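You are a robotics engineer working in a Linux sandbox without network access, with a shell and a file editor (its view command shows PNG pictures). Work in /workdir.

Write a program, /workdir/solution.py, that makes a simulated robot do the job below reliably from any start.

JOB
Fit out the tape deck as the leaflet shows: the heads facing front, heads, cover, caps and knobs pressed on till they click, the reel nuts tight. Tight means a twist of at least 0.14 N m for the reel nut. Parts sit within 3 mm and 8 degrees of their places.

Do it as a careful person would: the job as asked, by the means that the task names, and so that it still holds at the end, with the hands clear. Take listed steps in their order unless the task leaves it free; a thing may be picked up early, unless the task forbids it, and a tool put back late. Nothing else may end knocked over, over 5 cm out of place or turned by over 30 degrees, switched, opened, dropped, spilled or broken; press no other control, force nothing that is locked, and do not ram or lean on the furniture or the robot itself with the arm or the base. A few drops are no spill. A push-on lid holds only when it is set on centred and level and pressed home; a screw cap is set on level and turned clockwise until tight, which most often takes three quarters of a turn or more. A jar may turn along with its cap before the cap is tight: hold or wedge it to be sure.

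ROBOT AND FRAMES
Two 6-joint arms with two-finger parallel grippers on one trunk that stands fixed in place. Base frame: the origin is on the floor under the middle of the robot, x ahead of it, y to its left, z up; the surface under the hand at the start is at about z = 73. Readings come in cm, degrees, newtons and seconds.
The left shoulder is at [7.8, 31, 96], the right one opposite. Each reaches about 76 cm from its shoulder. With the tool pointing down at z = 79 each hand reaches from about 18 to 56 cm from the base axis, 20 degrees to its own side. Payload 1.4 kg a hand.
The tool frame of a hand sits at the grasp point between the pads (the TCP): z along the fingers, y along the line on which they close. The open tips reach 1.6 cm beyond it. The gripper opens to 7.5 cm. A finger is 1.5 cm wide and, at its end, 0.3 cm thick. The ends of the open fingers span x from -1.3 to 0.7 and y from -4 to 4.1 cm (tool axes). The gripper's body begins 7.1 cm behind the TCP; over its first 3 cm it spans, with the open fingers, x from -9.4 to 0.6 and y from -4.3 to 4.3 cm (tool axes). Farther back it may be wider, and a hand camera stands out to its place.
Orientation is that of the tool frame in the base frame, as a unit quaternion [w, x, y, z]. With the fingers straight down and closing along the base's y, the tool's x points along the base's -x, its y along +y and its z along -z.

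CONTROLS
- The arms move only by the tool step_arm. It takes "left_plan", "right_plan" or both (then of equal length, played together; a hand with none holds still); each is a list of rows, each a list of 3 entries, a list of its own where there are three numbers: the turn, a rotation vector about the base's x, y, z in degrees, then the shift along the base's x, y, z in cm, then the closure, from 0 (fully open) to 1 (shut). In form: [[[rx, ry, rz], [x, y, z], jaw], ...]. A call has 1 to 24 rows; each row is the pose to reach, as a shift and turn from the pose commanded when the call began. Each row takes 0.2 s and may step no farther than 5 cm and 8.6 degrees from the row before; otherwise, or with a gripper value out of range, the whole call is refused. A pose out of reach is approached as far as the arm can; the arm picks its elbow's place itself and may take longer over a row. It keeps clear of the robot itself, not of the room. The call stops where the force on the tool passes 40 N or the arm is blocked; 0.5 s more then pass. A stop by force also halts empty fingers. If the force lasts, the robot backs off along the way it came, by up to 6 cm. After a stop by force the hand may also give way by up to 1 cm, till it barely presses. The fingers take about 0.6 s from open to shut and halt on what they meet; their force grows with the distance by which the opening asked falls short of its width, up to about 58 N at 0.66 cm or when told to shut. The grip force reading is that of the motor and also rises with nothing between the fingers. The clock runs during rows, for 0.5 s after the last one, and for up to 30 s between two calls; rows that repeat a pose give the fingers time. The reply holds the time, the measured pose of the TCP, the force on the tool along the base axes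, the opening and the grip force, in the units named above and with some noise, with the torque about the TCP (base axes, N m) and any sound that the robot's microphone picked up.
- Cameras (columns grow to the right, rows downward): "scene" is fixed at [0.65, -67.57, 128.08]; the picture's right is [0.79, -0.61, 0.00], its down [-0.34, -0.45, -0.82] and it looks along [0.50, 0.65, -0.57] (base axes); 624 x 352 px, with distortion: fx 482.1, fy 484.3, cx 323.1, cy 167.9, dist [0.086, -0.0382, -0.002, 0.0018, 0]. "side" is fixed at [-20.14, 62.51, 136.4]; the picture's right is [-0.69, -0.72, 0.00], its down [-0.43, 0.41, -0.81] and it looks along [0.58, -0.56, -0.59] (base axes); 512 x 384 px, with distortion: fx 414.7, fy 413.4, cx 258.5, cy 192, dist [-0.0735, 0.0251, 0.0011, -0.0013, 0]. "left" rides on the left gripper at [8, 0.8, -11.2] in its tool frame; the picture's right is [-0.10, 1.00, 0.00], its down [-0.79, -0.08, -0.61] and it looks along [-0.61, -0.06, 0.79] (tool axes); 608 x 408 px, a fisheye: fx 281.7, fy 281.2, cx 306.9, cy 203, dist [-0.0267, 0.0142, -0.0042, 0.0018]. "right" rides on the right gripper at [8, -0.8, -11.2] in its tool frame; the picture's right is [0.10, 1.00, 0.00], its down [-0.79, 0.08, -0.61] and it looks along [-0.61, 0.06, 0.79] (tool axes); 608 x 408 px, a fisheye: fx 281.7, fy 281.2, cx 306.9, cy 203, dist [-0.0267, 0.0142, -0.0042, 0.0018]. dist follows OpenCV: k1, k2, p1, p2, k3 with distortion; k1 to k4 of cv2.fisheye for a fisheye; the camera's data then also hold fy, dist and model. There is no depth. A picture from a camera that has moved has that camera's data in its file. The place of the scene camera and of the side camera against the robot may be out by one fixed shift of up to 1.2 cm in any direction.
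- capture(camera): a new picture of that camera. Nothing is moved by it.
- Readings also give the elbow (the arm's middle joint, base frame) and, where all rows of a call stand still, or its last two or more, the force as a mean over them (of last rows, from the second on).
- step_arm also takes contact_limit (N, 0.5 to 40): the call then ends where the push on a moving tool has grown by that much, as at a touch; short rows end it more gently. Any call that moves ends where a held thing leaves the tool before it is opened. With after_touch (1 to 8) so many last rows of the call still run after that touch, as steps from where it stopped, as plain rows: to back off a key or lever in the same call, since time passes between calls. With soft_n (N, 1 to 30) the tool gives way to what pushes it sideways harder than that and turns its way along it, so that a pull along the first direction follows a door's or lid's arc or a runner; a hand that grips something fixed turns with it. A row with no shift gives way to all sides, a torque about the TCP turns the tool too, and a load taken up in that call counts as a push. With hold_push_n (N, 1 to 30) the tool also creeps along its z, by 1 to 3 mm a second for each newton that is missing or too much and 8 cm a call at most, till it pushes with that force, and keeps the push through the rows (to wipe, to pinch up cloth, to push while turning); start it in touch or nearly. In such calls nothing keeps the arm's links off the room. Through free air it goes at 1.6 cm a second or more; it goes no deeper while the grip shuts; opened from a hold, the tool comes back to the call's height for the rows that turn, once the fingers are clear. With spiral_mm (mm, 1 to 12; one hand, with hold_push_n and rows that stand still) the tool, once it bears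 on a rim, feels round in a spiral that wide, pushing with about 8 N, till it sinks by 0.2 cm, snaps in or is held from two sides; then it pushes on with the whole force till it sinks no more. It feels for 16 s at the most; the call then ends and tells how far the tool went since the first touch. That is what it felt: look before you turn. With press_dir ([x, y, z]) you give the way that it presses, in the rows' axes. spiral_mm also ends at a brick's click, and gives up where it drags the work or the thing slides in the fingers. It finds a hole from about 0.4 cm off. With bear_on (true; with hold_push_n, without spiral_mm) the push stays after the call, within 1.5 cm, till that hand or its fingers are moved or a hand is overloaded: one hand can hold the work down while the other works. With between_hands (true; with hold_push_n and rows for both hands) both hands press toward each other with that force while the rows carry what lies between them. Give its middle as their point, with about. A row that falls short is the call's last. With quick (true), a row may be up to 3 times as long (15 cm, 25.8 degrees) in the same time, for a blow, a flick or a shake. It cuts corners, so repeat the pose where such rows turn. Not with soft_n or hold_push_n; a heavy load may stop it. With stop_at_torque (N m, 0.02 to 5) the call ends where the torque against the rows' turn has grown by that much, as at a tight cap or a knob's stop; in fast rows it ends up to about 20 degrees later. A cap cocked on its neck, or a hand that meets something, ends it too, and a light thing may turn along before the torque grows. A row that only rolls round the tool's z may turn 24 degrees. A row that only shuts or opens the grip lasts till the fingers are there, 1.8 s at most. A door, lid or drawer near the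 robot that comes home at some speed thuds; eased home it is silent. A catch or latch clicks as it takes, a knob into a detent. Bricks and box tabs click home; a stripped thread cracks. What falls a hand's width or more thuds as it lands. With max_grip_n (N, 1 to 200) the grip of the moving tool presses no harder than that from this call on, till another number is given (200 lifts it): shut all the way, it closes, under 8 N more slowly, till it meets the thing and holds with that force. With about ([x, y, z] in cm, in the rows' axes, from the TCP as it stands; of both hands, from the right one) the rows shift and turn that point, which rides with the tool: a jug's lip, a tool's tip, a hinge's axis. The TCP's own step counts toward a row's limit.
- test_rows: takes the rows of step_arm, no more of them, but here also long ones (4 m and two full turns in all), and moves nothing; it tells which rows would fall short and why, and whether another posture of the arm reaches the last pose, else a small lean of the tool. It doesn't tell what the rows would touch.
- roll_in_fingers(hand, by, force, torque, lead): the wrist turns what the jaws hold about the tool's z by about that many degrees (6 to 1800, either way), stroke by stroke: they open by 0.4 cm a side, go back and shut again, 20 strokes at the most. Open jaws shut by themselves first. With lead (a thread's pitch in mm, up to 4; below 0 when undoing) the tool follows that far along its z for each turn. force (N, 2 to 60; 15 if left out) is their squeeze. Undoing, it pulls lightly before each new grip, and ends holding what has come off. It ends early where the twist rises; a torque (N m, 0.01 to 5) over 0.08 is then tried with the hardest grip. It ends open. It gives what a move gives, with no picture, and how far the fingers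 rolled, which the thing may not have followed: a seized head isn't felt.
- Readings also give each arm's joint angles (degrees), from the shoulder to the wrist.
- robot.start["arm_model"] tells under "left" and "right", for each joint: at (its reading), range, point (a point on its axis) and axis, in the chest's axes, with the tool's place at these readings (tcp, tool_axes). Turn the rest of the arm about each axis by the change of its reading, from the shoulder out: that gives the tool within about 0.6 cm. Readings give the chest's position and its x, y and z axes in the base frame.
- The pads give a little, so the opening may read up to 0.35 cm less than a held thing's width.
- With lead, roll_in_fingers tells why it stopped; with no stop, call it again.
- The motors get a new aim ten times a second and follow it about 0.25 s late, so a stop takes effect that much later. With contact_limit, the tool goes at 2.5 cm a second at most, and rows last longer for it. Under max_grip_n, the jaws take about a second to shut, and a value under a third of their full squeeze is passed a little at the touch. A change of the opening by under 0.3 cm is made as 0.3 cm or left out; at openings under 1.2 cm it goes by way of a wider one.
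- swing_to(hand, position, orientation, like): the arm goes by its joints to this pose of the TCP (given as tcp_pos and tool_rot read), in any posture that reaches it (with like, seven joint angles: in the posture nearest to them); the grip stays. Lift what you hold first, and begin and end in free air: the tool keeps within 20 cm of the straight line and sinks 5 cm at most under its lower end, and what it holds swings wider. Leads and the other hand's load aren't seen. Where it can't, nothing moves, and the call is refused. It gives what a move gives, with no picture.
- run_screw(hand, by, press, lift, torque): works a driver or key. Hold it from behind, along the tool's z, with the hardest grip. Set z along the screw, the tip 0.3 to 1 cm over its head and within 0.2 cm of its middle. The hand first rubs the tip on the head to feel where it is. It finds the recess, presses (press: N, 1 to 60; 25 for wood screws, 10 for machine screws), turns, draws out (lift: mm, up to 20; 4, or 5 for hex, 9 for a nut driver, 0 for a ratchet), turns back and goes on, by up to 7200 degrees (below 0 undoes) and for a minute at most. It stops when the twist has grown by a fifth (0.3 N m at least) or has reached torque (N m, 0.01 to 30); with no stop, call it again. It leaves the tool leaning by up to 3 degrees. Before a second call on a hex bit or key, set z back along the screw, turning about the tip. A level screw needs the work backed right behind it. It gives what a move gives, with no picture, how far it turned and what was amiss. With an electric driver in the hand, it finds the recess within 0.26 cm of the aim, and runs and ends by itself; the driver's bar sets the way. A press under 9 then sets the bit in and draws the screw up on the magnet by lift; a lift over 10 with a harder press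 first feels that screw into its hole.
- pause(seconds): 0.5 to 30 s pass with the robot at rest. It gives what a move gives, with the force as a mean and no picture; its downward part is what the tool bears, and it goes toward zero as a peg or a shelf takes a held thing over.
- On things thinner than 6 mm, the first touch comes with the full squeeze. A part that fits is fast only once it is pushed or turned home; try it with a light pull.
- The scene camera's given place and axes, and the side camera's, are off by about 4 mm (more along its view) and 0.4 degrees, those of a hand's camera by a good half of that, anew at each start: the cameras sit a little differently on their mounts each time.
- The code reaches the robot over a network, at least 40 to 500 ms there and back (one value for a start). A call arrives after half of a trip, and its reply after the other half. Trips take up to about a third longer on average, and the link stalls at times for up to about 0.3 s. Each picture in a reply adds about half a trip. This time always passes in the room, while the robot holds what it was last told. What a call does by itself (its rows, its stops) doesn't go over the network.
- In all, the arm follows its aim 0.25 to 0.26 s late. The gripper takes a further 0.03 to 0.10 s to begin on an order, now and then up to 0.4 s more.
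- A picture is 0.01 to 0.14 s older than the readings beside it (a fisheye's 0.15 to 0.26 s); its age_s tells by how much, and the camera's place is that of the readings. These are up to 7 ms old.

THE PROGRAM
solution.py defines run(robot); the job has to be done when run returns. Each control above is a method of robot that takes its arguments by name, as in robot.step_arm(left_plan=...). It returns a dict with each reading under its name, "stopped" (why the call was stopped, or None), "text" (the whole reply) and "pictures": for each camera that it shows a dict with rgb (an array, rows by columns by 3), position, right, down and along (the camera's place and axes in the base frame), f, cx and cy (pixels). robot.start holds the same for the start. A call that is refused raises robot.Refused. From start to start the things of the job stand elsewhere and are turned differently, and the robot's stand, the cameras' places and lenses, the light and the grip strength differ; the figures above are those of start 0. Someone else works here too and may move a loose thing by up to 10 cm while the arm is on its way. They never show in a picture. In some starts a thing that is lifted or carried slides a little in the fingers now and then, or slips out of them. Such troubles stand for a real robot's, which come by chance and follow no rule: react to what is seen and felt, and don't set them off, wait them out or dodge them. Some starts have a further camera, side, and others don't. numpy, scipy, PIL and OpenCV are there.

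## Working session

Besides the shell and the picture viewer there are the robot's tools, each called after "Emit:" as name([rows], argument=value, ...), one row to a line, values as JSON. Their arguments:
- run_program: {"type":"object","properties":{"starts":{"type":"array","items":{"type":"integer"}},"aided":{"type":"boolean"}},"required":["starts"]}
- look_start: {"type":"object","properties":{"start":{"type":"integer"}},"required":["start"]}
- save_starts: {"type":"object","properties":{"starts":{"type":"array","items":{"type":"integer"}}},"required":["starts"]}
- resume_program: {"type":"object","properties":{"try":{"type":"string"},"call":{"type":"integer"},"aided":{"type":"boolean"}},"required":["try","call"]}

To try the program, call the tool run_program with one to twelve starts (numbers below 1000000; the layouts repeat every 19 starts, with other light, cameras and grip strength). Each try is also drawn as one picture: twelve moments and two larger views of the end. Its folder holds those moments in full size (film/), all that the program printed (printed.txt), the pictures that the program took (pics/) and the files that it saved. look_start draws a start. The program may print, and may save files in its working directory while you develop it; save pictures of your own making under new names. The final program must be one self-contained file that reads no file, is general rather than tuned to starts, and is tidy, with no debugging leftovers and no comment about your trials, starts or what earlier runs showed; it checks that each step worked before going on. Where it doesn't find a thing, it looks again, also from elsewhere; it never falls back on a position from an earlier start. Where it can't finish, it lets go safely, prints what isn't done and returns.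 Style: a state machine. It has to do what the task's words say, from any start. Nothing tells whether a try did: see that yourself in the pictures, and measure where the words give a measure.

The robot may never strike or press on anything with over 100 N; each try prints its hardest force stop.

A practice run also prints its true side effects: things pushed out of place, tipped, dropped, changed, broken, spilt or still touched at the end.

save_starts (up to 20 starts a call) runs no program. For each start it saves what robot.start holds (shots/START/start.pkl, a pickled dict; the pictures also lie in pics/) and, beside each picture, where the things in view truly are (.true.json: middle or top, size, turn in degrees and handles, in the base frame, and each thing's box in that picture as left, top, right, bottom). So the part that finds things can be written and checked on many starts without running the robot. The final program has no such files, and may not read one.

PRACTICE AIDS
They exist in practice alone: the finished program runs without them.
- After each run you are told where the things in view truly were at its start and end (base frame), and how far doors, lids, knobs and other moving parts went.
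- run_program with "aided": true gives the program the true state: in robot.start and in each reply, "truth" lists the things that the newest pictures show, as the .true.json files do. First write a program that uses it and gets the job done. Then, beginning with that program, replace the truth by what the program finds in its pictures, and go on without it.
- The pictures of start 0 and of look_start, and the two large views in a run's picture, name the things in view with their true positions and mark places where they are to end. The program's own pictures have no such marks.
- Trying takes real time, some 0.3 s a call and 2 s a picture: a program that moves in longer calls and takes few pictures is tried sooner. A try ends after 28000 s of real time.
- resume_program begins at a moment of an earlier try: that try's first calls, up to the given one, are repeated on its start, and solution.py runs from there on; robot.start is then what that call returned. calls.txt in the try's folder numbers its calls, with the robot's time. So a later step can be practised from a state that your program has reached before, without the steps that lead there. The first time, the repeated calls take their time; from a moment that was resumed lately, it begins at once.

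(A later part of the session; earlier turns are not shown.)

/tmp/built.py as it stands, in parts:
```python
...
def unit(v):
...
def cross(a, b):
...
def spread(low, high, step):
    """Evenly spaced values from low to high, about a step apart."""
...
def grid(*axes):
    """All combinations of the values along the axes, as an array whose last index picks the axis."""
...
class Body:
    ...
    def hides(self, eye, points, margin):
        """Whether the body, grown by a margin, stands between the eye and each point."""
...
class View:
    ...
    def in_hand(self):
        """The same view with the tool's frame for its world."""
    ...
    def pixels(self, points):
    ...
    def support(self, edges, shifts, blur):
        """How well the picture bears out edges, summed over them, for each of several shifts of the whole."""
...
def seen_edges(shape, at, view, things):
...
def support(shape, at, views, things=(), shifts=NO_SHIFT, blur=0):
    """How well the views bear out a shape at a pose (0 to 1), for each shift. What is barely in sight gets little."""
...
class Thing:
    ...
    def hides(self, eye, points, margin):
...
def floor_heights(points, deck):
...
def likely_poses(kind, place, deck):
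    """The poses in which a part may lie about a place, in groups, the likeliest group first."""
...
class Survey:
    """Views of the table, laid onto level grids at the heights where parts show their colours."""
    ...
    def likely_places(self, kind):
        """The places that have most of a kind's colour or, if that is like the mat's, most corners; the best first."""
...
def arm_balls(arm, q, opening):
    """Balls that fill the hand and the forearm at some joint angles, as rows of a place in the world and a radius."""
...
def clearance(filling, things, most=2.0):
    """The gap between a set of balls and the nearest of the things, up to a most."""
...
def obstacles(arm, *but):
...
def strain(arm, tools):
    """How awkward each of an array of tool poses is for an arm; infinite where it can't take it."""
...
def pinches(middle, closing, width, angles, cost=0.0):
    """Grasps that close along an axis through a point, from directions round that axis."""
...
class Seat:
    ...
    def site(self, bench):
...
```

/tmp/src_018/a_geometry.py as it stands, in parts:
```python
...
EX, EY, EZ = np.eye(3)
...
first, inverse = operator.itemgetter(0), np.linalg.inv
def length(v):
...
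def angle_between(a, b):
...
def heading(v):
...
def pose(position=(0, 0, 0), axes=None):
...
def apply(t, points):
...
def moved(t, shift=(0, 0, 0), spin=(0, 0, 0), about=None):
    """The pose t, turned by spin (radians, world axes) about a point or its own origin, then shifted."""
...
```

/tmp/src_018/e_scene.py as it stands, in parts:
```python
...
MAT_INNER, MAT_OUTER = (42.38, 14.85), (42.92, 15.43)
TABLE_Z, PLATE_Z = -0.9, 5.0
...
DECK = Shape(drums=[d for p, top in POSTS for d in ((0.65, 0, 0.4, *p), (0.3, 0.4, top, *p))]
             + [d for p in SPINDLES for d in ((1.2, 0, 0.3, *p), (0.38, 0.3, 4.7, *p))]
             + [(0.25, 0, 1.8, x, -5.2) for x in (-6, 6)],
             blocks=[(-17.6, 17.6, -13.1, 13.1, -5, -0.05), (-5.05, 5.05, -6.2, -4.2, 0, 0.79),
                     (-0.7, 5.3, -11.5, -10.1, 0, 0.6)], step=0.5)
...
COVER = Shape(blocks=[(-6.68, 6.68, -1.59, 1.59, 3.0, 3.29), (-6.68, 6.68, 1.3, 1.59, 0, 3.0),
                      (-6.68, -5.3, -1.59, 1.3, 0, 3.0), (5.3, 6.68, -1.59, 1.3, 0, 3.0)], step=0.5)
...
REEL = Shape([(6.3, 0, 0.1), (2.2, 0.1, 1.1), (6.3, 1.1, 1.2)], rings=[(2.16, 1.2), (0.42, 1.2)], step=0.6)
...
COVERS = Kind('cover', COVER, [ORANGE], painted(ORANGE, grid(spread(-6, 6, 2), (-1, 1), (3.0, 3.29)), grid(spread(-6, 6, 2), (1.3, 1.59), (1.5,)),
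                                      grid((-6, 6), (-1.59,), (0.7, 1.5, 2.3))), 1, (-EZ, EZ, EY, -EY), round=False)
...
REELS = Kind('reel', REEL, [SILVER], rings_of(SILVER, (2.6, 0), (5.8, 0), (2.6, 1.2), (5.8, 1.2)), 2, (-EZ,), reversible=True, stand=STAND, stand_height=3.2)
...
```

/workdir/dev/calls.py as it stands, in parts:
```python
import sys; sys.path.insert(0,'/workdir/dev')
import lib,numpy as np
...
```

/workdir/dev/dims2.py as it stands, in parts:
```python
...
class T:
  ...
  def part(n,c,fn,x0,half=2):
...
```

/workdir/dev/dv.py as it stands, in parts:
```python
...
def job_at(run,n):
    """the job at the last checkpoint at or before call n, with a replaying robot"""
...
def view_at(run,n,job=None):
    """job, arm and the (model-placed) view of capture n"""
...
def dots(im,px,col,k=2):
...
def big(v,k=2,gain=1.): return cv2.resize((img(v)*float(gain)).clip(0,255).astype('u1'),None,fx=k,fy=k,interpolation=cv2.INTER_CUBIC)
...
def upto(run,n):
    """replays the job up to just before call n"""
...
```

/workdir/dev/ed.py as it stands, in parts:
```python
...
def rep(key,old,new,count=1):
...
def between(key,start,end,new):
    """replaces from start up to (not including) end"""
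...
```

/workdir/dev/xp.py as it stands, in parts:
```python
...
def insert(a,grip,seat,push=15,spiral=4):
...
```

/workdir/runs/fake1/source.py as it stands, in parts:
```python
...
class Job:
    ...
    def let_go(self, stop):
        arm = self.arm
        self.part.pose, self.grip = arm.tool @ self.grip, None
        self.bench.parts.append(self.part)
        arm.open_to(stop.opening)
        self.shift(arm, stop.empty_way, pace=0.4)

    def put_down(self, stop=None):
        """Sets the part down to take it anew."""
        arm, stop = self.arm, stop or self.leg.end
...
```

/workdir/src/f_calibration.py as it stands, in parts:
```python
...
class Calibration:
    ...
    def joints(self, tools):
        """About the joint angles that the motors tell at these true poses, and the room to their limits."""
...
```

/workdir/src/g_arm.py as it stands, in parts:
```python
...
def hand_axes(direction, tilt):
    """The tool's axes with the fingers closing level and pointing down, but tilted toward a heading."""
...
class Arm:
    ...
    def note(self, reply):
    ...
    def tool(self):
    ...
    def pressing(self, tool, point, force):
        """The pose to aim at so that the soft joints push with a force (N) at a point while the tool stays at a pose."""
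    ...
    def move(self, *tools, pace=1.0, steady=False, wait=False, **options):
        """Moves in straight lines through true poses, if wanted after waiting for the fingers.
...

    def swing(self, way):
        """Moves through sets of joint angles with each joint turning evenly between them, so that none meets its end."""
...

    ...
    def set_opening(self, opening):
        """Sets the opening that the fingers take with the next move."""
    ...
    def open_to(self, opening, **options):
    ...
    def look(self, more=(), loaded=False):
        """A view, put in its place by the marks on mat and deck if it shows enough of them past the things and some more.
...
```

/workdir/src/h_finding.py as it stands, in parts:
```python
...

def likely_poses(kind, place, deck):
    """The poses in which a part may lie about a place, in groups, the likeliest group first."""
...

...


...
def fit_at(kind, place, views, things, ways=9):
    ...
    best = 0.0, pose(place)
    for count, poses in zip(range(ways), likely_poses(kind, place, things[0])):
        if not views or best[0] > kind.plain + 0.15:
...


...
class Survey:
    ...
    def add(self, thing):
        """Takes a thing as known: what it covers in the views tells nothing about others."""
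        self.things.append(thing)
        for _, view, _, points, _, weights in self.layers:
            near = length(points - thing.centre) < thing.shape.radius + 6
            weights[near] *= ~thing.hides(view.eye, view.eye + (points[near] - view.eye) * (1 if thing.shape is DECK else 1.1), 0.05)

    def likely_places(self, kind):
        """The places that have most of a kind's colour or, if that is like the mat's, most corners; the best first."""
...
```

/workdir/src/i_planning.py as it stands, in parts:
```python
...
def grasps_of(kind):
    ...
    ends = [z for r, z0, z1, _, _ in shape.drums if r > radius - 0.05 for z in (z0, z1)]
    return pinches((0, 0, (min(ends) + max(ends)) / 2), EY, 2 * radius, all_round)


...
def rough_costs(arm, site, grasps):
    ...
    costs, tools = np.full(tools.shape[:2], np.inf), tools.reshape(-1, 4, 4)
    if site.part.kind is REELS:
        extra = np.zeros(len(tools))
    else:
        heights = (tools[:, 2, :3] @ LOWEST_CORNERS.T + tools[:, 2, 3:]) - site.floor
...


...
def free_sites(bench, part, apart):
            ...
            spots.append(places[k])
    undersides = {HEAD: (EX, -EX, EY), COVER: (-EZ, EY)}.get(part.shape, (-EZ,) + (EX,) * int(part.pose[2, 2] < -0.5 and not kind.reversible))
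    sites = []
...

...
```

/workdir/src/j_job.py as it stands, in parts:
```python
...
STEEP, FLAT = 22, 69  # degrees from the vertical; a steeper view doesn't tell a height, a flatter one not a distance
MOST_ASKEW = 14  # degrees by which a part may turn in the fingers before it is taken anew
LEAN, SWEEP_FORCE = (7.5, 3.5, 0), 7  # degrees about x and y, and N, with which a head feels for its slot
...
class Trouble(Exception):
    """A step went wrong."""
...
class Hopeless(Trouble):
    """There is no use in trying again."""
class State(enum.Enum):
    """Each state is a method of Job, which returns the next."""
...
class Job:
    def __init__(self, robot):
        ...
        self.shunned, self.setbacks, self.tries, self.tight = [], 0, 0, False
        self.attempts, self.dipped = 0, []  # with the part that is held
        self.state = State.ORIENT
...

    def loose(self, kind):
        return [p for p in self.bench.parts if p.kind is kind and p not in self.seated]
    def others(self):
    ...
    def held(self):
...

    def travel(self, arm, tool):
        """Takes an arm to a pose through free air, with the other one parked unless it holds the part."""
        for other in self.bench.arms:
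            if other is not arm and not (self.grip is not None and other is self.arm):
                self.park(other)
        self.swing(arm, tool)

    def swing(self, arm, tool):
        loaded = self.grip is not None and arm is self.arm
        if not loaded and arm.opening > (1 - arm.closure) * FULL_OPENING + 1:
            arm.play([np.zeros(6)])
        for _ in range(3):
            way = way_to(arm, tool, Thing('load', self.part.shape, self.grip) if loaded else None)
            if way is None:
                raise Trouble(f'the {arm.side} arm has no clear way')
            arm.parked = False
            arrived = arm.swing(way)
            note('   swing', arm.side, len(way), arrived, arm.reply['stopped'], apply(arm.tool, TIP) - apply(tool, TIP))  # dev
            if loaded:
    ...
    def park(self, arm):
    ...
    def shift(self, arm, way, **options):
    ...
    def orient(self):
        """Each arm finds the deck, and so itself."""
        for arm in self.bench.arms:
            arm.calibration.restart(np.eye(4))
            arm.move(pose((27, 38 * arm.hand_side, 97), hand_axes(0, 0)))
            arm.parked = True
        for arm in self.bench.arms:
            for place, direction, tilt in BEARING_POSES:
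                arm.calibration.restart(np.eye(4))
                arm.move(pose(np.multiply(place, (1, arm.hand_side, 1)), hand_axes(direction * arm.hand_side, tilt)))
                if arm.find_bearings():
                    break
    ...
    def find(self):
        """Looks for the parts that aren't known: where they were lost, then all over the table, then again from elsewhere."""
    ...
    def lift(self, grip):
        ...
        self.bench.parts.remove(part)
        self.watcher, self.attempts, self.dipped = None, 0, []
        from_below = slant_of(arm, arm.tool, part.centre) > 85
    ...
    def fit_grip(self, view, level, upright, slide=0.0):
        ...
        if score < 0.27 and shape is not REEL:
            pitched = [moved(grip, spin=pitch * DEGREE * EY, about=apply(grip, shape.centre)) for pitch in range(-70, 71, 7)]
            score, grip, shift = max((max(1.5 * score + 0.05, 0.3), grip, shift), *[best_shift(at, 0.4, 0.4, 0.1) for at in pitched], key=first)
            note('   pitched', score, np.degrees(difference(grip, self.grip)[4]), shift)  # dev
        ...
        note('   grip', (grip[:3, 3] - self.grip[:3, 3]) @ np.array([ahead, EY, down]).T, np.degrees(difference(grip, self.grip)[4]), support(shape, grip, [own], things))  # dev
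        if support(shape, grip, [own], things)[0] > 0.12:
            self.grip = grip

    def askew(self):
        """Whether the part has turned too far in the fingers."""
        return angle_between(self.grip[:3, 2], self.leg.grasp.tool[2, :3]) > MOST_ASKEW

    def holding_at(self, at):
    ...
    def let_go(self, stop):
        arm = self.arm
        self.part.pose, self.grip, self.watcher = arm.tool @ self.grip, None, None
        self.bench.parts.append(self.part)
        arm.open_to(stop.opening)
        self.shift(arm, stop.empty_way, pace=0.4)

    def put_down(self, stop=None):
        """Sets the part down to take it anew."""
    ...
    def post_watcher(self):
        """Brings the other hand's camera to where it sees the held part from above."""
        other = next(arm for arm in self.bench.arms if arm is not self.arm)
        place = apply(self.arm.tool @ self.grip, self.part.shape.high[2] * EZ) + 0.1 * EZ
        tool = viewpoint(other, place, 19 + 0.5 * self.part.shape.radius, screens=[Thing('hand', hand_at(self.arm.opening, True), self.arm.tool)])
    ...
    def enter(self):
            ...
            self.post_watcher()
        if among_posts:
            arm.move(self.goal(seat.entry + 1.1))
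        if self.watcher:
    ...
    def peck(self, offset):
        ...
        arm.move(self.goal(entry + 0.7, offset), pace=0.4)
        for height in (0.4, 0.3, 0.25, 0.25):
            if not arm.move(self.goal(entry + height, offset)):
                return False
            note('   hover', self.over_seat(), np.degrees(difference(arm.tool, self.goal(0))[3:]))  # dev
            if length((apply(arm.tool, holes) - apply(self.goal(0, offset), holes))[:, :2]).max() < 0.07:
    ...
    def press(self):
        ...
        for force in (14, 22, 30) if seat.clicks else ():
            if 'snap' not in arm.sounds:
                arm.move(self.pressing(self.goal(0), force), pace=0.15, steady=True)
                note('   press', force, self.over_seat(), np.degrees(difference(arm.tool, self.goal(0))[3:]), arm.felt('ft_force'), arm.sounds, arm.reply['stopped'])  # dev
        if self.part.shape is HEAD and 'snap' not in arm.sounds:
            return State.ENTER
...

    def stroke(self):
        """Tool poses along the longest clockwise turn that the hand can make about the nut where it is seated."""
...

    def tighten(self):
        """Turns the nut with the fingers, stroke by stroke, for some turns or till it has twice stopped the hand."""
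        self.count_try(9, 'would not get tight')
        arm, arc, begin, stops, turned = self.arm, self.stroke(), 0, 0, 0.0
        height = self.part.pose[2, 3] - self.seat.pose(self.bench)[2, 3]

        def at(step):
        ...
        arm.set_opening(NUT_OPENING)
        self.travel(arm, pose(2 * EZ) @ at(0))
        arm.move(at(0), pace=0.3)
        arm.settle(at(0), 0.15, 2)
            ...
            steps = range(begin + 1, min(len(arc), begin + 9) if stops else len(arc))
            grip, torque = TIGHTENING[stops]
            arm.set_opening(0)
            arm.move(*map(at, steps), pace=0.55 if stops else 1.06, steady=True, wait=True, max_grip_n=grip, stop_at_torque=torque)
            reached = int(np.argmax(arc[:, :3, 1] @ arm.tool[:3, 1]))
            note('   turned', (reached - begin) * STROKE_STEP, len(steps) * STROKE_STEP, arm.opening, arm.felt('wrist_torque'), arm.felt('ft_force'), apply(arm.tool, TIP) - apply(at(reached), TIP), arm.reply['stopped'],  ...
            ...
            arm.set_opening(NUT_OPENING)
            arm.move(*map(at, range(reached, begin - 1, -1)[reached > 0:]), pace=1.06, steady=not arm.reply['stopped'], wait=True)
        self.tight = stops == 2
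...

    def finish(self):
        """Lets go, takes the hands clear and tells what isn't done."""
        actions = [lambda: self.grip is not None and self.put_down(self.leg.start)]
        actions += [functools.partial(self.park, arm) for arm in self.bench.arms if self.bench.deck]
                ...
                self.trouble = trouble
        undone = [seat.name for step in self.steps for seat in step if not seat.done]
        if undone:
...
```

```bash
cd /workdir; sed -n 445,480p src/j_job.py; grep -n "floor_heights" src/*.py; sed -n 1,104p src/b_shapes.py | grep -n "def \|class " ; grep -n "COVER\b\|REEL\b\|NUT\b" src/e_scene.py | head -20; cat dev/ed.py
```

```text
        note('   watcher', tool is not None)  # dev

    def sight_held(self, resting=False):
        """Learns from a picture where the held part is over the deck. If it rests on top of its post or slot, its height is known."""
        arm, shape = self.arm, self.part.shape
        hand = [Thing('hand', hand_at(arm.opening, True), arm.tool)] * bool(self.watcher)
        view = (self.watcher or arm).look(self.held() + hand, loaded=resting and not self.watcher)
        if view.placed:
            tool, things = arm.tool if self.watcher else view.tool, self.others() + hand
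            at = believed = tool @ self.grip
            if resting:
                at = pose(EZ * (apply(self.seat.pose(self.bench), self.nose)[2] + self.seat.entry - apply(at, self.nose)[2])) @ at
            shifts = grid(*[spread(-0.6, 0.6, 0.06)] * 2, (0,)).reshape(-1, 3)
            best = shifts[np.argmax(support(shape, at, [view], things, shifts, 1.0) - 0.1 * length(shifts))]
            freedom = freedom_of(np.diag([0.2, 0.2, 0.02 if resting else 0.15]), np.diag([1.5, 1.5, 0.0 if self.part.kind.round else 0.5]))
            at = refine(shape, pose(best) @ at, [view], freedom, things, expected=at)
            note('   held', resting, apply(at, self.nose) - apply(believed, self.nose), np.degrees(difference(at, believed)[3:]), support(shape, at, [view], things))  # dev
            if support(shape, at, [view], things)[0] > 0.15:
                self.grip = inverse(tool) @ (pose(EZ * (believed[2, 3] - at[2, 3])) @ at if self.watcher else at)

    def enter(self):
        """Looks at the part over its place and makes an attempt to get it onto its post or into its slot."""
        arm, seat = self.arm, self.seat
        slant = slant_of(arm, self.goal(seat.entry), seat.pose(self.bench)[:3, 3])
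        among_posts = slant > FLAT + 8
        hover = self.goal(seat.entry + (3.0 if among_posts else 1.1))
        if self.attempts:
            arm.move(self.goal(seat.entry + 1.0), hover, pace=0.5, steady=True)
        else:
            self.travel(arm, hover)
        self.attempts, arm.sounds = self.attempts + 1, ''
        if self.attempts > MOST_ATTEMPTS:
            self.shunned.append(self.leg.end.tool)
            raise Trouble(f'the {self.part.name} would not go into its place')
        self.fit_grip(arm.look(self.held()), 0.04, 0.08, 1.0)
        if self.askew() and self.part.kind is not REELS:
src/h_finding.py:8:def floor_heights(points, deck):
src/h_finding.py:17:    points[:, 2] = floor_heights(points, things[0])
src/h_finding.py:66:    floors = np.unique(floor_heights(place + circle(0.8, 0, 1)[:, :3], deck))
src/h_finding.py:149:            points = places + np.outer(floor_heights(places, things[0]) + height, EZ)
src/h_finding.py:154:        self.places, self.floors = places, floor_heights(places, things[0])
src/i_planning.py:330:    places[:, 2] = floor_heights(places, bench.deck)
src/i_planning.py:346:            if (floor_heights(skin, bench.deck) == spot[2]).all() and clearance(balls(skin + 1.5 * EZ, 0), things) > 1:
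src/j_job.py:154:        self.hints.append(np.r_[np.clip(place[:2], (-44, -15), (44, 14)), floor_heights(place, self.bench.deck) + 1])
5:class Solid:
8:    def __init__(self, corners):
14:def segment(a, b, step):
22:def circle(radius, z, step, x=0.0, y=0.0):
27:def rectangle(x0, x1, y0, y1, z, step):
32:def placed(t, edges):
37:def block(x0, x1, y0, y1, z0, z1):
41:def drum(radius, z0, z1, x=0.0, y=0.0):
45:class Body:
48:    def __init__(self, solids, skin):
57:    def hides(self, eye, points, margin):
70:class Shape(Body):
73:    def __init__(self, drums=(), blocks=(), rings=(), step=0.25):
84:    def distances(self, points):
93:    def outline(self, eye):
31:COVER = Shape(blocks=[(-6.68, 6.68, -1.59, 1.59, 3.0, 3.29), (-6.68, 6.68, 1.3, 1.59, 0, 3.0),
39:REEL = Shape([(6.3, 0, 0.1), (2.2, 0.1, 1.1), (6.3, 1.1, 1.2)], rings=[(2.16, 1.2), (0.42, 1.2)], step=0.6)
40:NUT = Shape([(1.07, 0, 0.5), (1.47, 0.5, 1.7)], rings=[(0.42, 1.7)])
107:COVERS = Kind('cover', COVER, [ORANGE], painted(ORANGE, grid(spread(-6, 6, 2), (-1, 1), (3.0, 3.29)), grid(spread(-6, 6, 2), (1.3, 1.59), (1.5,)),
110:REELS = Kind('reel', REEL, [SILVER], rings_of(SILVER, (2.6, 0), (5.8, 0), (2.6, 1.2), (5.8, 1.2)), 2, (-EZ,), reversible=True, stand=STAND, stand_height=3.2)
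111:NUTS = Kind('reel nut', NUT, [AMBER], rings_of(AMBER, (0.75, 0), (1.47, 1.1), (1.0, 1.7)), 2, ENDS_OR_SIDE)
import glob
def rep(key,old,new,count=1):
    p=glob.glob(f'/workdir/src/{key}_*.py')[0]; s=open(p).read()
    assert s.count(old)>=1,('NOT FOUND',old[:80]); assert count!=1 or s.count(old)==1,('AMBIGUOUS',old[:80])
    open(p,'w').write(s.replace(old,new))
def between(key,start,end,new):
    """replaces from start up to (not including) end"""
    p=glob.glob(f'/workdir/src/{key}_*.py')[0]; s=open(p).read(); assert s.count(start)==1,('START',s.count(start),start); a=s.index(start); b=s.index(end,a+1) if end else len(s)
    open(p,'w').write(s[:a]+new+s[b:])
```

```bash
cd /workdir; grep -a -n "PICK head cover" runs/020_start2029/log.txt | head -2; awk '/PICK head cover/{f=1} f{print; n++} n>32{exit}' runs/020_start2029/log.txt | cut -c1-200; echo; grep -ah "   grip " runs/020_*/log.txt | awk '{print}' | python -c "
import sys,re
import numpy as np
R=[]
for l in sys.stdin:
    v=re.findall(r'-?\d*\.?\d+',l.split('grip')[1]); v=list(map(float,v)); R.append(v)
R=np.array([r for r in R if len(r)==5]); print(len(R)); print(np.percentile(R[:,4],[1,3,5,10,25,50])); print(R[(R[:,4]<.22)|(abs(R[:,2])>.4)])
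"
```

```text
284: 230 == PICK head cover t 355.80
299: 245 == PICK head cover t 376.10
 230 == PICK head cover t 355.80
 231    swing right 1 True None [.37 -.18 .09]
 232    look right True [133 136] [82 94] [.01 .02 -.07]
 232    track [.02 .01 -.03] [.00 .00 .32] 1.25
 235    down [-.06 -.08 .03] [.28 .87 1.7] None
 236    shut 3.15 3.18 [-.11 -.05 -.10]
 237    grip [-.00 -.01 -.02] 0.11 [.64]
 238 == PUT_DOWN head cover t 368.20
 239    swing right 1 True None [-.04 .10 .17]
 240    look right True [87 90] [94 102] [.01 -.03 -.02]
 240    grip [.01 .00 -.02] -0.10 [.61]
 245    look right True [77 77] [92 100] [.04 .03 -.00]
 245    track [.10 -.02 -.02] [.00 .00 -.19] 1.21
 245 == PLAN head cover t 376.10
 245 plan cover 3.60 ((left 3.18 h60 t30 c0.0 [27. -8.] h-0 t30 c0.0 ))
 245 == PICK head cover t 376.10
 246    swing right 1 True None [-.02 .08 .19]
 247    swing left 3 True None [.04 -.23 .29]
 248    look left True [83 96] [76 82] [-.03 -.04 -.08]
 248    track [.02 .02 -.01] [.00 .00 .02] 1.25
 250    down [-.10 .01 -.08] [-6.6 -4.6 1.3] None
 251    shut 3.10 3.18 [-.07 .10 -.13]
 252    grip [-.12 .00 -.01] 0.45 [.49]
 253 == ENTER head cover t 392.30
 254    swing left 3 True None [.10 .21 .88]
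 255    look left True [4 5] [128 136] [.12 .01 .15]
 255    pitched 0.30 0.00 [.22 .00 .28]
 255    grip [.01 .00 .36] 0.05 [.11]
 257    hover [.38 .37 2.8] [.96 -1.2 -.02]
 258    hover [.32 .19 2.5] [-.11 -.99 -.08]
 259    hover [.05 1.3 1.5] [2.7 .28 -.33]
 260    hover [.07 1.3 1.7] [3.1 .03 -.45]
 261    peck [.07 1.1 1.4] 1.80 [.40 4.9 13.9] 

521
[0.052 0.16  0.21  0.29  0.39  0.48 ]
[[ 1.000e-02  0.000e+00  0.000e+00  1.000e-02  8.000e-02]
 [-4.000e-02  0.000e+00 -0.000e+00 -2.000e-01  2.100e-01]
 [ 0.000e+00  0.000e+00  0.000e+00  0.000e+00  0.000e+00]
 [ 1.200e-01 -0.000e+00  0.000e+00 -1.700e-01  5.000e-02]
 [-0.000e+00 -0.000e+00  3.400e-01  6.000e-02 -1.000e-02]
 [ 3.000e-02  0.000e+00  0.000e+00  1.000e-01  1.100e-01]
 [ 0.000e+00 -0.000e+00  0.000e+00  2.200e-01  6.000e-02]
 [-4.000e-02 -0.000e+00 -0.000e+00  2.100e-01  1.600e-01]
 [ 0.000e+00 -0.000e+00  2.000e-02 -1.100e-01  5.000e-02]
 [ 6.000e-02  0.000e+00  0.000e+00 -4.000e-02  1.700e-01]
 [ 0.000e+00  0.000e+00  1.000e-02  6.000e-02  2.100e-01]
 [ 6.000e-02 -0.000e+00  0.000e+00  0.000e+00  1.600e-01]
 [ 0.000e+00 -0.000e+00  0.000e+00  3.000e-02  2.000e-01]
 [-2.000e-02 -0.000e+00 -0.000e+00  5.000e-02  1.500e-01]
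 [ 2.000e-02 -0.000e+00  0.000e+00 -0.000e+00  1.900e-01]
 [-0.000e+00 -0.000e+00  5.000e-02 -4.000e-02  2.000e-01]
 [ 3.000e-02  0.000e+00  0.000e+00 -3.000e-02  1.800e-01]
 [-0.000e+00 -0.000e+00 -1.000e-02  3.000e-02  1.200e-01]
 [ 0.000e+00 -0.000e+00 -0.000e+00  2.000e-02  2.100e-01]
 [-4.000e-02 -0.000e+00 -0.000e+00 -1.000e-02  1.700e-01]
 [-0.000e+00 -0.000e+00 -1.000e-02 -3.000e-02  1.200e-01]
 [-0.000e+00 -0.000e+00 -0.000e+00 -3.000e-02  1.600e-01]
 [-1.000e-02  0.000e+00  1.000e+00  3.000e-02  1.200e-01]
 [ 0.000e+00  0.000e+00  0.000e+00  0.000e+00  0.000e+00]
 [-3.000e-02 -0.000e+00 -0.000e+00  0.000e+00  1.200e-01]
 [ 5.700e-01  0.000e+00 -5.900e-01  4.194e+01  4.600e-01]
 [ 1.000e-02 -0.000e+00  6.600e-01  6.500e-01  6.500e-01]
 [-0.000e+00 -0.000e+00 -0.000e+00 -1.000e-02  1.600e-01]
 [ 1.000e-02  0.000e+00  3.600e-01  5.000e-02  1.100e-01]
 [-1.000e-02  1.000e-02  1.000e-02 -2.900e-01  2.000e-01]
 [ 1.000e-02 -1.000e-02  4.500e-01 -2.000e-01  6.000e-01]
 [-0.000e+00 -0.000e+00  5.500e-01 -0.000e+00  6.000e-01]
 [ 1.000e-02  0.000e+00  8.000e-01  0.000e+00  5.400e-01]
 [-3.000e-02 -0.000e+00 -0.000e+00  4.000e-02  4.000e-02]]
```

```bash
cd /workdir/dev; cp -r ../src /tmp/src_020; cat > /tmp/e1.py <<'E'
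import sys; sys.path.insert(0,'/workdir/dev')
from ed import *
# A
between('j','    def travel(self, arm, tool):','    def swing(self','''    def travel(self, arm, tool):
        """Takes an arm to a pose through free air, with the other one parked unless it holds the part."""
        other = self.other_than(arm)
        if self.grip is None and not other.parked and not arm.parked:
            self.park_both()
        elif self.grip is None or other is not self.arm:
            self.park(other)
        self.swing(arm, tool)

    def park_both(self):
        """Parks the arms in whichever order they get past each other."""
        for arm in self.bench.arms:
            with contextlib.suppress(Trouble, self.robot.Refused):
                self.park(arm)
        for arm in self.bench.arms:
            self.park(arm)

''')
rep('j','''    def loose(self, kind):''','''    def other_than(self, arm):
        return next(other for other in self.bench.arms if other is not arm)

    def loose(self, kind):''')
rep('j',"other = next(arm for arm in self.bench.arms if arm is not self.arm)\n","other = self.other_than(self.arm)\n")
rep('j','''        self.part.pose, self.grip, self.watcher = arm.tool @ self.grip, None, None
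        self.bench.parts.append(self.part)
        arm.open_to(stop.opening)
        self.shift(arm, stop.empty_way, pace=0.4)
''','''        self.part.pose, self.grip = arm.tool @ self.grip, None
        self.bench.parts.append(self.part)
        arm.open_to(stop.opening)
        self.shift(arm, stop.empty_way, pace=0.4)
        if self.watcher:
            self.park(self.watcher)
''')
between('j','''        for arm in self.bench.arms:
            if not arm.parked:
                self.shift(arm, [2 * EZ], pace=0.5)''','    def finish(','''        for arm in self.bench.arms:
            if arm.closure == 1 and arm.opening > 1:
                arm.open_to(arm.opening + 1.5)
            if not arm.parked:
                self.shift(arm, [2 * EZ], pace=0.5)
        placed = self.part in self.bench.parts and length((self.part.pose - self.seat.pose(self.bench))[:2, 3]) < 0.6
        return State.CHECK if placed and not self.seat.done else State.FIND

''')
between('j','''        actions = [lambda''','''        undone = [''','''        with contextlib.suppress(Trouble, self.robot.Refused):
            if self.grip is not None:
                self.put_down(self.leg.start)
        with contextlib.suppress(Trouble, self.robot.Refused):
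            if self.bench.deck:
                self.park_both()
''')
# C: strokes
between('j','    def stroke(self):','    def tighten(','''    def strokes(self, arm):
        """Arcs of tool poses along which an arm can turn the nut clockwise, each with its merit: long, and with the elbow well bent."""
        axis, things = self.seat.pose(self.bench)[:3, 3], obstacles(arm, self.part)
        directions = heading(axis - arm.foot) - STROKE_STEP * np.arange(-20, 21)
        for tilt in range(0, 61, 10):
            tools = np.array([pose(axis + 1.1 * EZ, hand_axes(d, tilt)) @ pose(-np.array(BITES[tilt > 20][0])) for d in directions])
            costs, angles = np.maximum(strain(arm, tools), strain(arm, pose(2 * EZ) @ tools)), arm.calibration.joints(tools)[0]
            free = np.array([cost < 2.0 and clearance(arm_balls(arm, q, NUT_OPENING), things) > 0.2 for cost, q in zip(costs, angles)])
            for least_bend, worth in ((60, 1.0), (50, 0.6), (0, 0.3)):
                fine = free & (angles[:, 2] > least_bend * DEGREE)
                for run in [list(run) for ok, run in itertools.groupby(range(len(tools)), fine.__getitem__) if ok]:
                    run = run[max(0, (len(run) - MOST_ROWS) // 2):][:MOST_ROWS]
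                    yield worth * (len(run) - 3) * (1 - tilt / 150) * (1 if arm is self.arm else 0.7), arm, tools[run]

''')
rep('j','''        arm, arc, begin, stops, turned = self.arm, self.stroke(), 0, 0, 0.0
        height = self.part.pose[2, 3] - self.seat.pose(self.bench)[2, 3]
''','''        merit, arm, arc = max((stroke for arm in self.bench.arms for stroke in self.strokes(arm)), key=first, default=(0, None, None))
        if merit <= 0:
            raise Hopeless(f'the {self.seat.name} cannot be turned')
        note('   arc', arm.side, merit, len(arc), angle_between(arc[0, :3, 2], -EZ), np.degrees(arm.calibration.joints(arc)[0][:, 2].min()))  # dev
        height, begin, stops, turned = self.part.pose[2, 3] - self.seat.pose(self.bench)[2, 3], 0, 0, 0.0
''')
rep('j','''        self.travel(arm, pose(2 * EZ) @ at(0))
        arm.move(at(0), pace=0.3)''','''        self.travel(arm, pose(2.5 * EZ) @ at(0))
        arm.look()
        arm.move(at(0), pace=0.3)''')
rep('j',"costs, angles = np.maximum(strain(arm, tools), strain(arm, pose(2 * EZ) @ tools))","costs, angles = np.maximum(strain(arm, tools), strain(arm, pose(2.5 * EZ) @ tools))")
rep('j','''            grip, torque = TIGHTENING[stops]
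            arm.set_opening(0)
            arm.move(*map(at, steps), pace=0.55 if stops else 1.06, steady=True''','''            grip, torque = TIGHTENING[stops]
            pace = 0.55 if stops or height - PITCH * turned / 360 > THREAD_START - 0.12 else 1.06
            arm.set_opening(0)
            arm.move(*map(at, steps), pace=pace, steady=True''')
rep('j',"[reached > 0:]), pace=1.06, steady=not","[reached > 0:]), pace=pace, steady=not")
# D
rep('j','''            pitched = [moved(grip, spin=pitch * DEGREE * EY, about=apply(grip, shape.centre)) for pitch in range(-70, 71, 7)]
''','''            pitches = np.union1d(range(-70, 71, 7), range(-12, 13, 2) if shape is COVER else ())
            pitched = [moved(grip, spin=pitch * DEGREE * EY, about=apply(grip, shape.centre)) for pitch in pitches]
''')
rep('j',"self.fit_grip(arm.look(self.held()), 0.04, 0.08, 1.0)","self.fit_grip(arm.look(self.held()), 0.04, 0.08, self.most_slide())",2)
rep('j','''    def askew(self):
        """Whether the part has turned too far in the fingers."""
        return angle_between(self.grip[:3, 2], self.leg.grasp.tool[2, :3]) > MOST_ASKEW
''','''    def most_slide(self):
        """How far the part can slide down between the fingers before it is out of them."""
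        return 1.8 if self.part.shape is COVER else 1.1

    def askew(self):
        """Whether the part has turned too far in the fingers."""
        return angle_between(self.grip[:3, 2], self.leg.grasp.tool[2, :3]) > MOST_ASKEW

    def ill_held(self):
        """Whether the part has turned or slid so far in the fingers that it has to be taken anew."""
        centre = self.part.shape.centre
        slid = length(apply(self.grip, centre) - apply(inverse(self.leg.grasp.tool), centre))
        return self.part.kind is not REELS and (self.askew() or slid > MOST_SLID)
''')
rep('j','''        if self.askew() and self.part.kind is not REELS:
            raise Trouble(f'the {self.part.name} has turned in the fingers')''','''        if self.ill_held():
            raise Trouble(f'the {self.part.name} has moved in the fingers')''')
rep('j',"MOST_ASKEW = 14  # degrees by which a part may turn in the fingers before it is taken anew","MOST_ASKEW, MOST_SLID = 14, 0.85  # degrees and cm by which a part may move in the fingers before it is taken anew")
rep('j','''        among_posts = slant > FLAT + 8
        hover = self.goal(seat.entry + (3.0 if among_posts else 1.1))''','''        aloof = slant > FLAT + 8 or self.part.kind is COVERS
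        hover = self.goal(seat.entry + (3.0 if aloof else 1.1))''')
rep('j',"        if among_posts:\n","        if aloof:\n")
rep('j','''        for height in (0.4, 0.3, 0.25, 0.25):
            if not arm.move(self.goal(entry + height, offset)):
                return False
''','''        for count, height in enumerate((0.4, 0.3, 0.25, 0.25)):
            if not arm.move(self.goal(entry + height, offset)) or count and self.over_seat()[2] > entry + height + 0.4:
                return False
''')
# F
rep('j','''            if 'snap' not in arm.sounds:
                arm.move(self.pressing(self.goal(0), force), pace=0.15, steady=True)''','''            if 'snap' not in arm.sounds:
                if length(self.over_seat()[:2]) > 0.7:
                    return State.ENTER
                arm.move(self.pressing(self.goal(0), force), pace=0.15, steady=True)''')
# E
rep('i','''    return pinches((0, 0, (min(ends) + max(ends)) / 2), EY, 2 * radius, all_round)
''','''    by_the_ends = [g for sign in (-1, 1) for g in pinches(shape.centre, sign * EZ, shape.high[2] - shape.low[2], (0,), 1.0)]
    return pinches((0, 0, (min(ends) + max(ends)) / 2), EY, 2 * radius, all_round) + by_the_ends
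''')
rep('i',"(EX,) * int(part.pose[2, 2] < -0.5 and not kind.reversible))","(EX,) * int(abs(part.pose[2, 2]) < 0.5 or part.pose[2, 2] < 0 and not kind.reversible))")
# B
rep('i','''    if site.part.kind is REELS:
        extra = np.zeros(len(tools))
''','''    if site.part.kind is REELS:  # a stretched arm is too unsteady to get its fingers round a reel's rim
        extra = np.interp(arm.calibration.joints(tools)[0][:, 2] / DEGREE, (38, 55), (3.0, 0))
''')
# reel tops
rep('h','''def floor_heights(points, deck):
    on_deck = (abs(apply(inverse(deck.pose), points)[..., :2]) < DECK.high[:2]).all(-1)
    return np.where(on_deck, PLATE_Z, np.where((abs(points[..., :2]) < MAT_OUTER).all(-1), 0.0, TABLE_Z))
''','''def floor_heights(points, things):
    """The heights at which a part would come to rest at some points: on table, mat, deck (the first of the things) or a reel on it."""
    on_deck = (abs(apply(inverse(things[0].pose), points)[..., :2]) < DECK.high[:2]).all(-1)
    heights = np.where(on_deck, PLATE_Z, np.where((abs(points[..., :2]) < MAT_OUTER).all(-1), 0.0, TABLE_Z))
    for reel in [t for t in things if t.kind is REELS and t.centre[2] > PLATE_Z + 1]:
        heights = np.where(length((points - reel.centre)[..., :2]) < REEL.high[0], reel.centre[2] + REEL.centre[2], heights)
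    return heights
''')
rep('h',"points[:, 2] = floor_heights(points, things[0])","points[:, 2] = floor_heights(points, things[:1])")
rep('h',"def likely_poses(kind, place, deck):","def likely_poses(kind, place, things):")
rep('h',"[:, :3], deck))","[:, :3], things))")
rep('h',"likely_poses(kind, place, things[0])","likely_poses(kind, place, things)")
rep('h',"floor_heights(places, things[0])","floor_heights(places, things)",2)
rep('i',"floor_heights(places, bench.deck)","floor_heights(places, [bench.deck])")
rep('i',"floor_heights(skin, bench.deck)","floor_heights(skin, [bench.deck])")
rep('j',"floor_heights(place, self.bench.deck)","floor_heights(place, self.bench.things)")
E
python /tmp/e1.py; sed -n 1,25p ../src/a_geometry.py; grep -n "self.centre\|self.high" ../src/b_shapes.py; grep -n "class Thing" -A28 ../src/e_scene.py
```

```text
import copy
import enum
import functools
import itertools
import math
import operator
import time
from dataclasses import dataclass

import cv2
import numpy as np
from scipy.spatial import ConvexHull
from scipy.spatial.transform import Rotation

# Lengths are in cm and angles in degrees unless a name says otherwise; poses are 4 x 4 matrices.

# ---------------------------------------------------------------------------------------------- geometry

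EX, EY, EZ = np.eye(3)
NO_SHIFT = np.zeros((1, 3))
first, inverse = operator.itemgetter(0), np.linalg.inv


def length(v):
    return np.sqrt(np.einsum('...k,...k', v, v))
52:        self.low, self.high = corners.min(0), corners.max(0)
53:        self.centre = (self.low + self.high) / 2
54:        self.radius = length(corners - self.centre).max()
119:class Thing:
120-    name: str
121-    shape: Body
122-    pose: np.ndarray
123-    kind: Kind = None
124-    sight: float = 0.0
125-
126-    @property
127-    def centre(self):
128-        return apply(self.pose, self.shape.centre)
129-
130-    def hides(self, eye, points, margin):
131-        back = inverse(self.pose)
132-        return self.shape.hides(apply(back, eye), apply(back, points), margin)
133-
134-    def distances(self, points):
135-        return self.shape.distances(apply(inverse(self.pose), points))
136-
137-
138-def marked(edges, mix, thin=False):
139-    """Edges with what View.match needs to tell them from others."""
140-    return np.c_[edges, np.tile([*mix, thin], (len(edges), 1))]
141-
142-
143-def mat_marks():
144-    (x, y), (outer_x, outer_y), bright = MAT_INNER, MAT_OUTER, np.ones(3) / 3
145-    lines = [segment((4.928 * k, -14, 0), (4.928 * k, 14, 0), 1.5) for k in range(-8, 9)]
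146-    lines += [segment((-42, 4.812 * k, 0), (42, 4.812 * k, 0), 1.5) for k in range(-2, 3)]
147-    return (marked(rectangle(-x, x, -y, y, 0, 0.7), (-0.8, -0.2, 0.3)),
```

```bash
cd /workdir/dev; cat > /tmp/e2.py <<'E'
import sys; sys.path.insert(0,'/workdir/dev')
from ed import *
rep('a',"import copy\n","import contextlib\nimport copy\n")
rep('h','''    for reel in [t for t in things if t.kind is REELS and t.centre[2] > PLATE_Z + 1]:
''','''    for reel in filter(is_mounted_reel, things):
''')
rep('h','''def floor_heights(''','''def is_mounted_reel(thing):
    return thing.kind is REELS and thing.centre[2] > PLATE_Z + 1


def floor_heights(''')
rep('h','''        self.things.append(thing)
        for _, view, _, points, _, weights in self.layers:
            near = length(points - thing.centre) < thing.shape.radius + 6
            weights[near] *= ~thing.hides(view.eye, view.eye + (points[near] - view.eye) * (1 if thing.shape is DECK else 1.1), 0.05)
''','''        self.things.append(thing)
        depth = 1.0 if thing.shape is DECK or is_mounted_reel(thing) else 1.1  # parts may lie on these
        for _, view, _, points, _, weights in self.layers:
            near = length(points - thing.centre) < thing.shape.radius + 6
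            weights[near] *= ~thing.hides(view.eye, view.eye + (points[near] - view.eye) * depth, 0.05)
''')
E
python /tmp/e2.py; python - <<'E'
import sys; sys.path.insert(0,'/workdir/dev')
from dv import *
import time
job=upto('020_start2029',255); a=job.arm; g0=job.grip.copy()
job.robot.n=254
v=a.look(job.held()); t=time.time(); job.fit_grip(v,.04,.08,job.most_slide()); print(time.time()-t, job.ill_held())
E
grep -a -n "" ../runs/020_start2019/log.txt | awk -F: '/ 504 /{f=1} f' | head -20 | cut -c1-170
```

```text
   look left True [4 5] [128 136] [.12 .01 .15]
   pitched 0.30 0.00 [.22 .00 .28]
   grip [.01 .00 .36] 0.05 [.11]
0.19434714317321777 False
607: 504    turned 126.40 126.40 0.00 [.04 -.06 -.06] [-2.0 -11.1 -1.5] [.34 .18 .37] None 
608: 506 == CHECK left reel nut t 779.20
609: 508    look left True [0 0] [93 105] [-.02 -.46 .08]
610: 508    height [.00 -.00 -.00] [-.18 -.01 -.00] 0.18
611: 509    swing left 1 True None [-.04 -.05 -.10]
612: 510    look left True [60 60] [143 148] [-.03 .04 .02]
613: 510    height [-.00 -.00 -.03] [-.12 .00 .00] 0.10
614: 510 !! TROUBLE Trouble('the reel nut has not stayed in its place')
615: 510 == RECOVER left reel nut t 783.80
616: 511 == FIND left reel nut t 785.80
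617: 512    swing left 1 True None [.13 .03 .16]
618: 513    look left True [78 78] [136 138] [-.04 -.01 .02]
619: 514    swing left 1 True None [-.30 -.23 -.41]
620: 515    look left True [24 24] [148 149] [-.01 -.01 -.02]
621: 515    found ()
622: 515    doubtful ()
623: 516    swing left 1 True None [.11 .26 .21]
624: 517    swing right 1 True None [-.01 -.22 .20]
625: 518    look right True [119 139] [148 160] [.00 .00 .00]
626: 519    swing right 1 True None [-.06 .18 -.09]
```

```bash
cd /workdir/dev; python - <<'E'
import sys; sys.path.insert(0,'/workdir/dev')
from dv import *
job=upto('020_start2029',255); a=job.arm; g0=job.grip.copy()
job.robot.n=254
v=a.look(job.held()); own=v.in_hand(); shape=job.part.shape
down=unit(-v.tool[2,:3]*(1,0,1)); ahead=cross(EY,down)
things=[Thing(t.name,t.shape,inverse(v.tool)@t.pose) for t in job.others()]
R=[]
shifts=grid(spread(-1.5,1.5,.1),spread(-.4,2.2,.1)).reshape(-1,2)@(ahead,down)
for p in range(-16,17,1):
    g=moved(g0,spin=p*DEGREE*EY,about=apply(g0,shape.centre)); s=support(shape,g,[own],things,shifts,.7); k=np.argmax(s); R.append((s[k],p,shifts[k]@ahead,shifts[k]@down,pose(shifts[k])@g))
for r in sorted(R,key=first)[-6:]: print(np.round(r[:4],2))
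g=max(R,key=first)[4]
im=big(v,2)
dots(im,own.pixels(seen_edges(shape,g0,own,())[:,:3]),(255,0,0)); dots(im,own.pixels(seen_edges(shape,g,own,())[:,:3]),(0,255,0))
from PIL import Image; Image.fromarray(im).save('/workdir/v/a.png')
E
```

```text
   look left True [4 5] [128 136] [.12 .01 .15]
[  0.31 -11.     0.9    0.8 ]
[ 0.31 -6.    1.4   0.1 ]
[ 0.31 -8.    0.9   0.8 ]
[  0.31 -10.     0.7    0.8 ]
[ 0.32 -5.    1.5   0.2 ]
[ 0.32 -9.    0.9   0.7 ]
```

View /workdir/v/a.png

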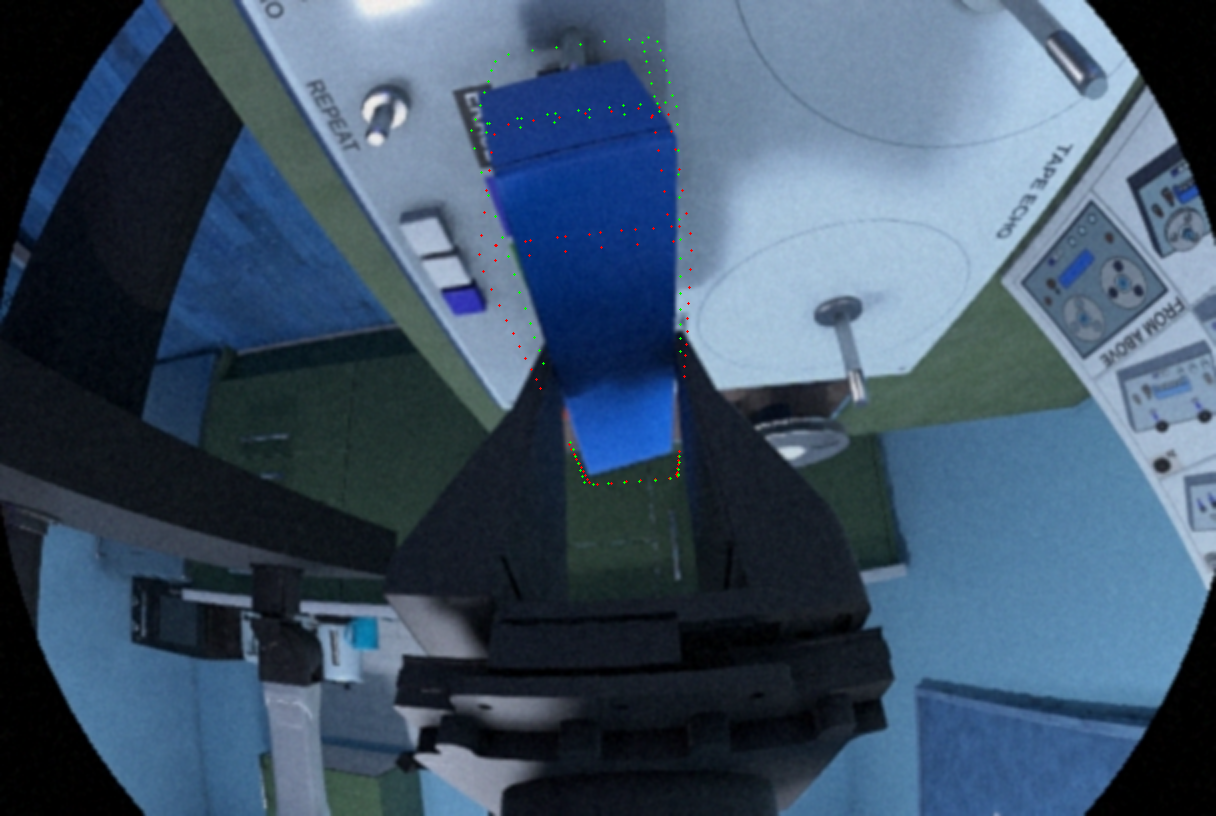

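```bash
cd /workdir; python - <<'E'
import re,glob
for f in sorted(glob.glob('runs/020_*/log.txt')):
    prev=None; st=''
    for l in open(f,errors='ignore'):
        if '==' in l:
            st=l.strip()
            if 'PICK' in l: prev=None
        if '   grip ' in l:
            s=float(re.findall(r'-?\d*\.?\d+',l.split('grip')[1])[-1])
            if s<0.2: print(f[9:18],st[:50],prev,s)
            prev=s
E
```

```text
start2014 206 == PICK cap of the pinch roller t 311.60 None 0.08
start2016 375 == PICK right reel table t 493.20 None 0.0
start2022 30 == PICK erase head t 43.10 None 0.05
start2022 38 == ENTER erase head t 62.00 0.05 -0.01
start2022 52 == PICK record head t 82.70 None 0.11
start2022 61 == ENTER record head t 94.60 0.11 0.06
start2022 77 == PICK play head t 119.10 None 0.16
start2022 84 == ENTER play head t 127.00 0.16 0.05
start2022 98 == PICK capstan sleeve t 147.60 None 0.17
start2022 182 == PICK cap of the pinch roller t 274.10 None 0.16
start2022 213 == PICK cap of the left guide roller t 312.60 None 0.15
start2022 259 == PICK cap of the right guide roller t 381.20 None 0.19
start2022 320 == PICK knob 1 t 470.80 None 0.18
start2022 328 == ENTER knob 1 t 483.20 0.18 0.12
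start2022 364 == PICK knob 2 t 535.70 None 0.17
start2022 374 == ENTER knob 2 t 547.20 0.17 0.12
start2022 393 == PICK knob 3 t 572.50 None 0.16
start2022 400 == ENTER knob 3 t 583.80 0.16 0.12
start2023 73 == PICK erase head t 237.60 None 0.0
start2023 161 == PICK capstan sleeve t 381.90 None 0.12
start2026 377 == PICK left reel table t 519.00 None 0.16
start2029 253 == ENTER head cover t 392.30 0.49 0.11
start2032 296 == PICK cap of the right guide roller t 542.40 None 0.04
```

```bash
cd /workdir/dev; cat > /tmp/e3.py <<'E'
import sys; sys.path.insert(0,'/workdir/dev')
from ed import *
rep('j',"self.attempts, self.dipped = 0, []  # with the part that is held","self.attempts, self.dipped, self.grip_fits = 0, [], []  # with the part that is held")
rep('j',"self.watcher, self.attempts, self.dipped = None, 0, []","self.attempts, self.dipped, self.grip_fits = 0, [], []")
rep('j','''        if support(shape, grip, [own], things)[0] > 0.12:
            self.grip = grip
''','''        self.grip_fits.append(support(shape, grip, [own], things)[0])
        if self.grip_fits[-1] > 0.12:
            self.grip = grip
''')
rep('j','''        """Whether the part has turned or slid so far in the fingers that it has to be taken anew."""
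''','''        """Whether the part has turned or slid so far in the fingers, or shows so unlike before, that it has to be taken anew."""
''')
rep('j','''        return self.part.kind is not REELS and (self.askew() or slid > MOST_SLID)
''','''        changed = max(self.grip_fits) > 0.35 and self.grip_fits[-1] < 0.15
        return self.part.kind is not REELS and (self.askew() or slid > MOST_SLID or changed)
''')
E
python /tmp/e3.py; python - <<'E'
import sys; sys.path.insert(0,'/workdir/dev')
from dv import *
run='020_start2019'
job=job_at(run,511); print(job.state,job.hints)
V=[]
for n in (513,515):
    j,a,v=view_at(run,n,job); job.robot.n=n-1; V.append(a.look())
S=Survey(V,job.bench.things)
print([p.round(1) for p in S.likely_places(NUTS)[:6]])
d=S.find([NUTS]); print([(p.name,p.centre.round(2),p.sight,angle_between(p.pose[:3,2],EZ)) for p in S.things+d if p.kind is NUTS])
from PIL import Image; Image.fromarray(np.vstack([big(v,1)[...,::-1] for v in V])).save('/workdir/v/a.png')
E
```

```text
State.FIND [array([-8.43,  4.96,  6.  ])]
   look left True [78 78] [136 138] [-.04 -.01 .02]
   look left True [24 24] [148 149] [-.01 -.01 -.02]
[array([-5.8,  7.2,  9.3]), array([ -1. , -19.5,   0.3])]
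[('reel nut', array([22.8 ,  2.5 ,  0.85]), 1.3899305542446272, 0.00011459665254114654), ('reel nut', array([-5.68,  7.18,  8.95]), 1.0282425153363017, 0.00011459665254114654)]
```

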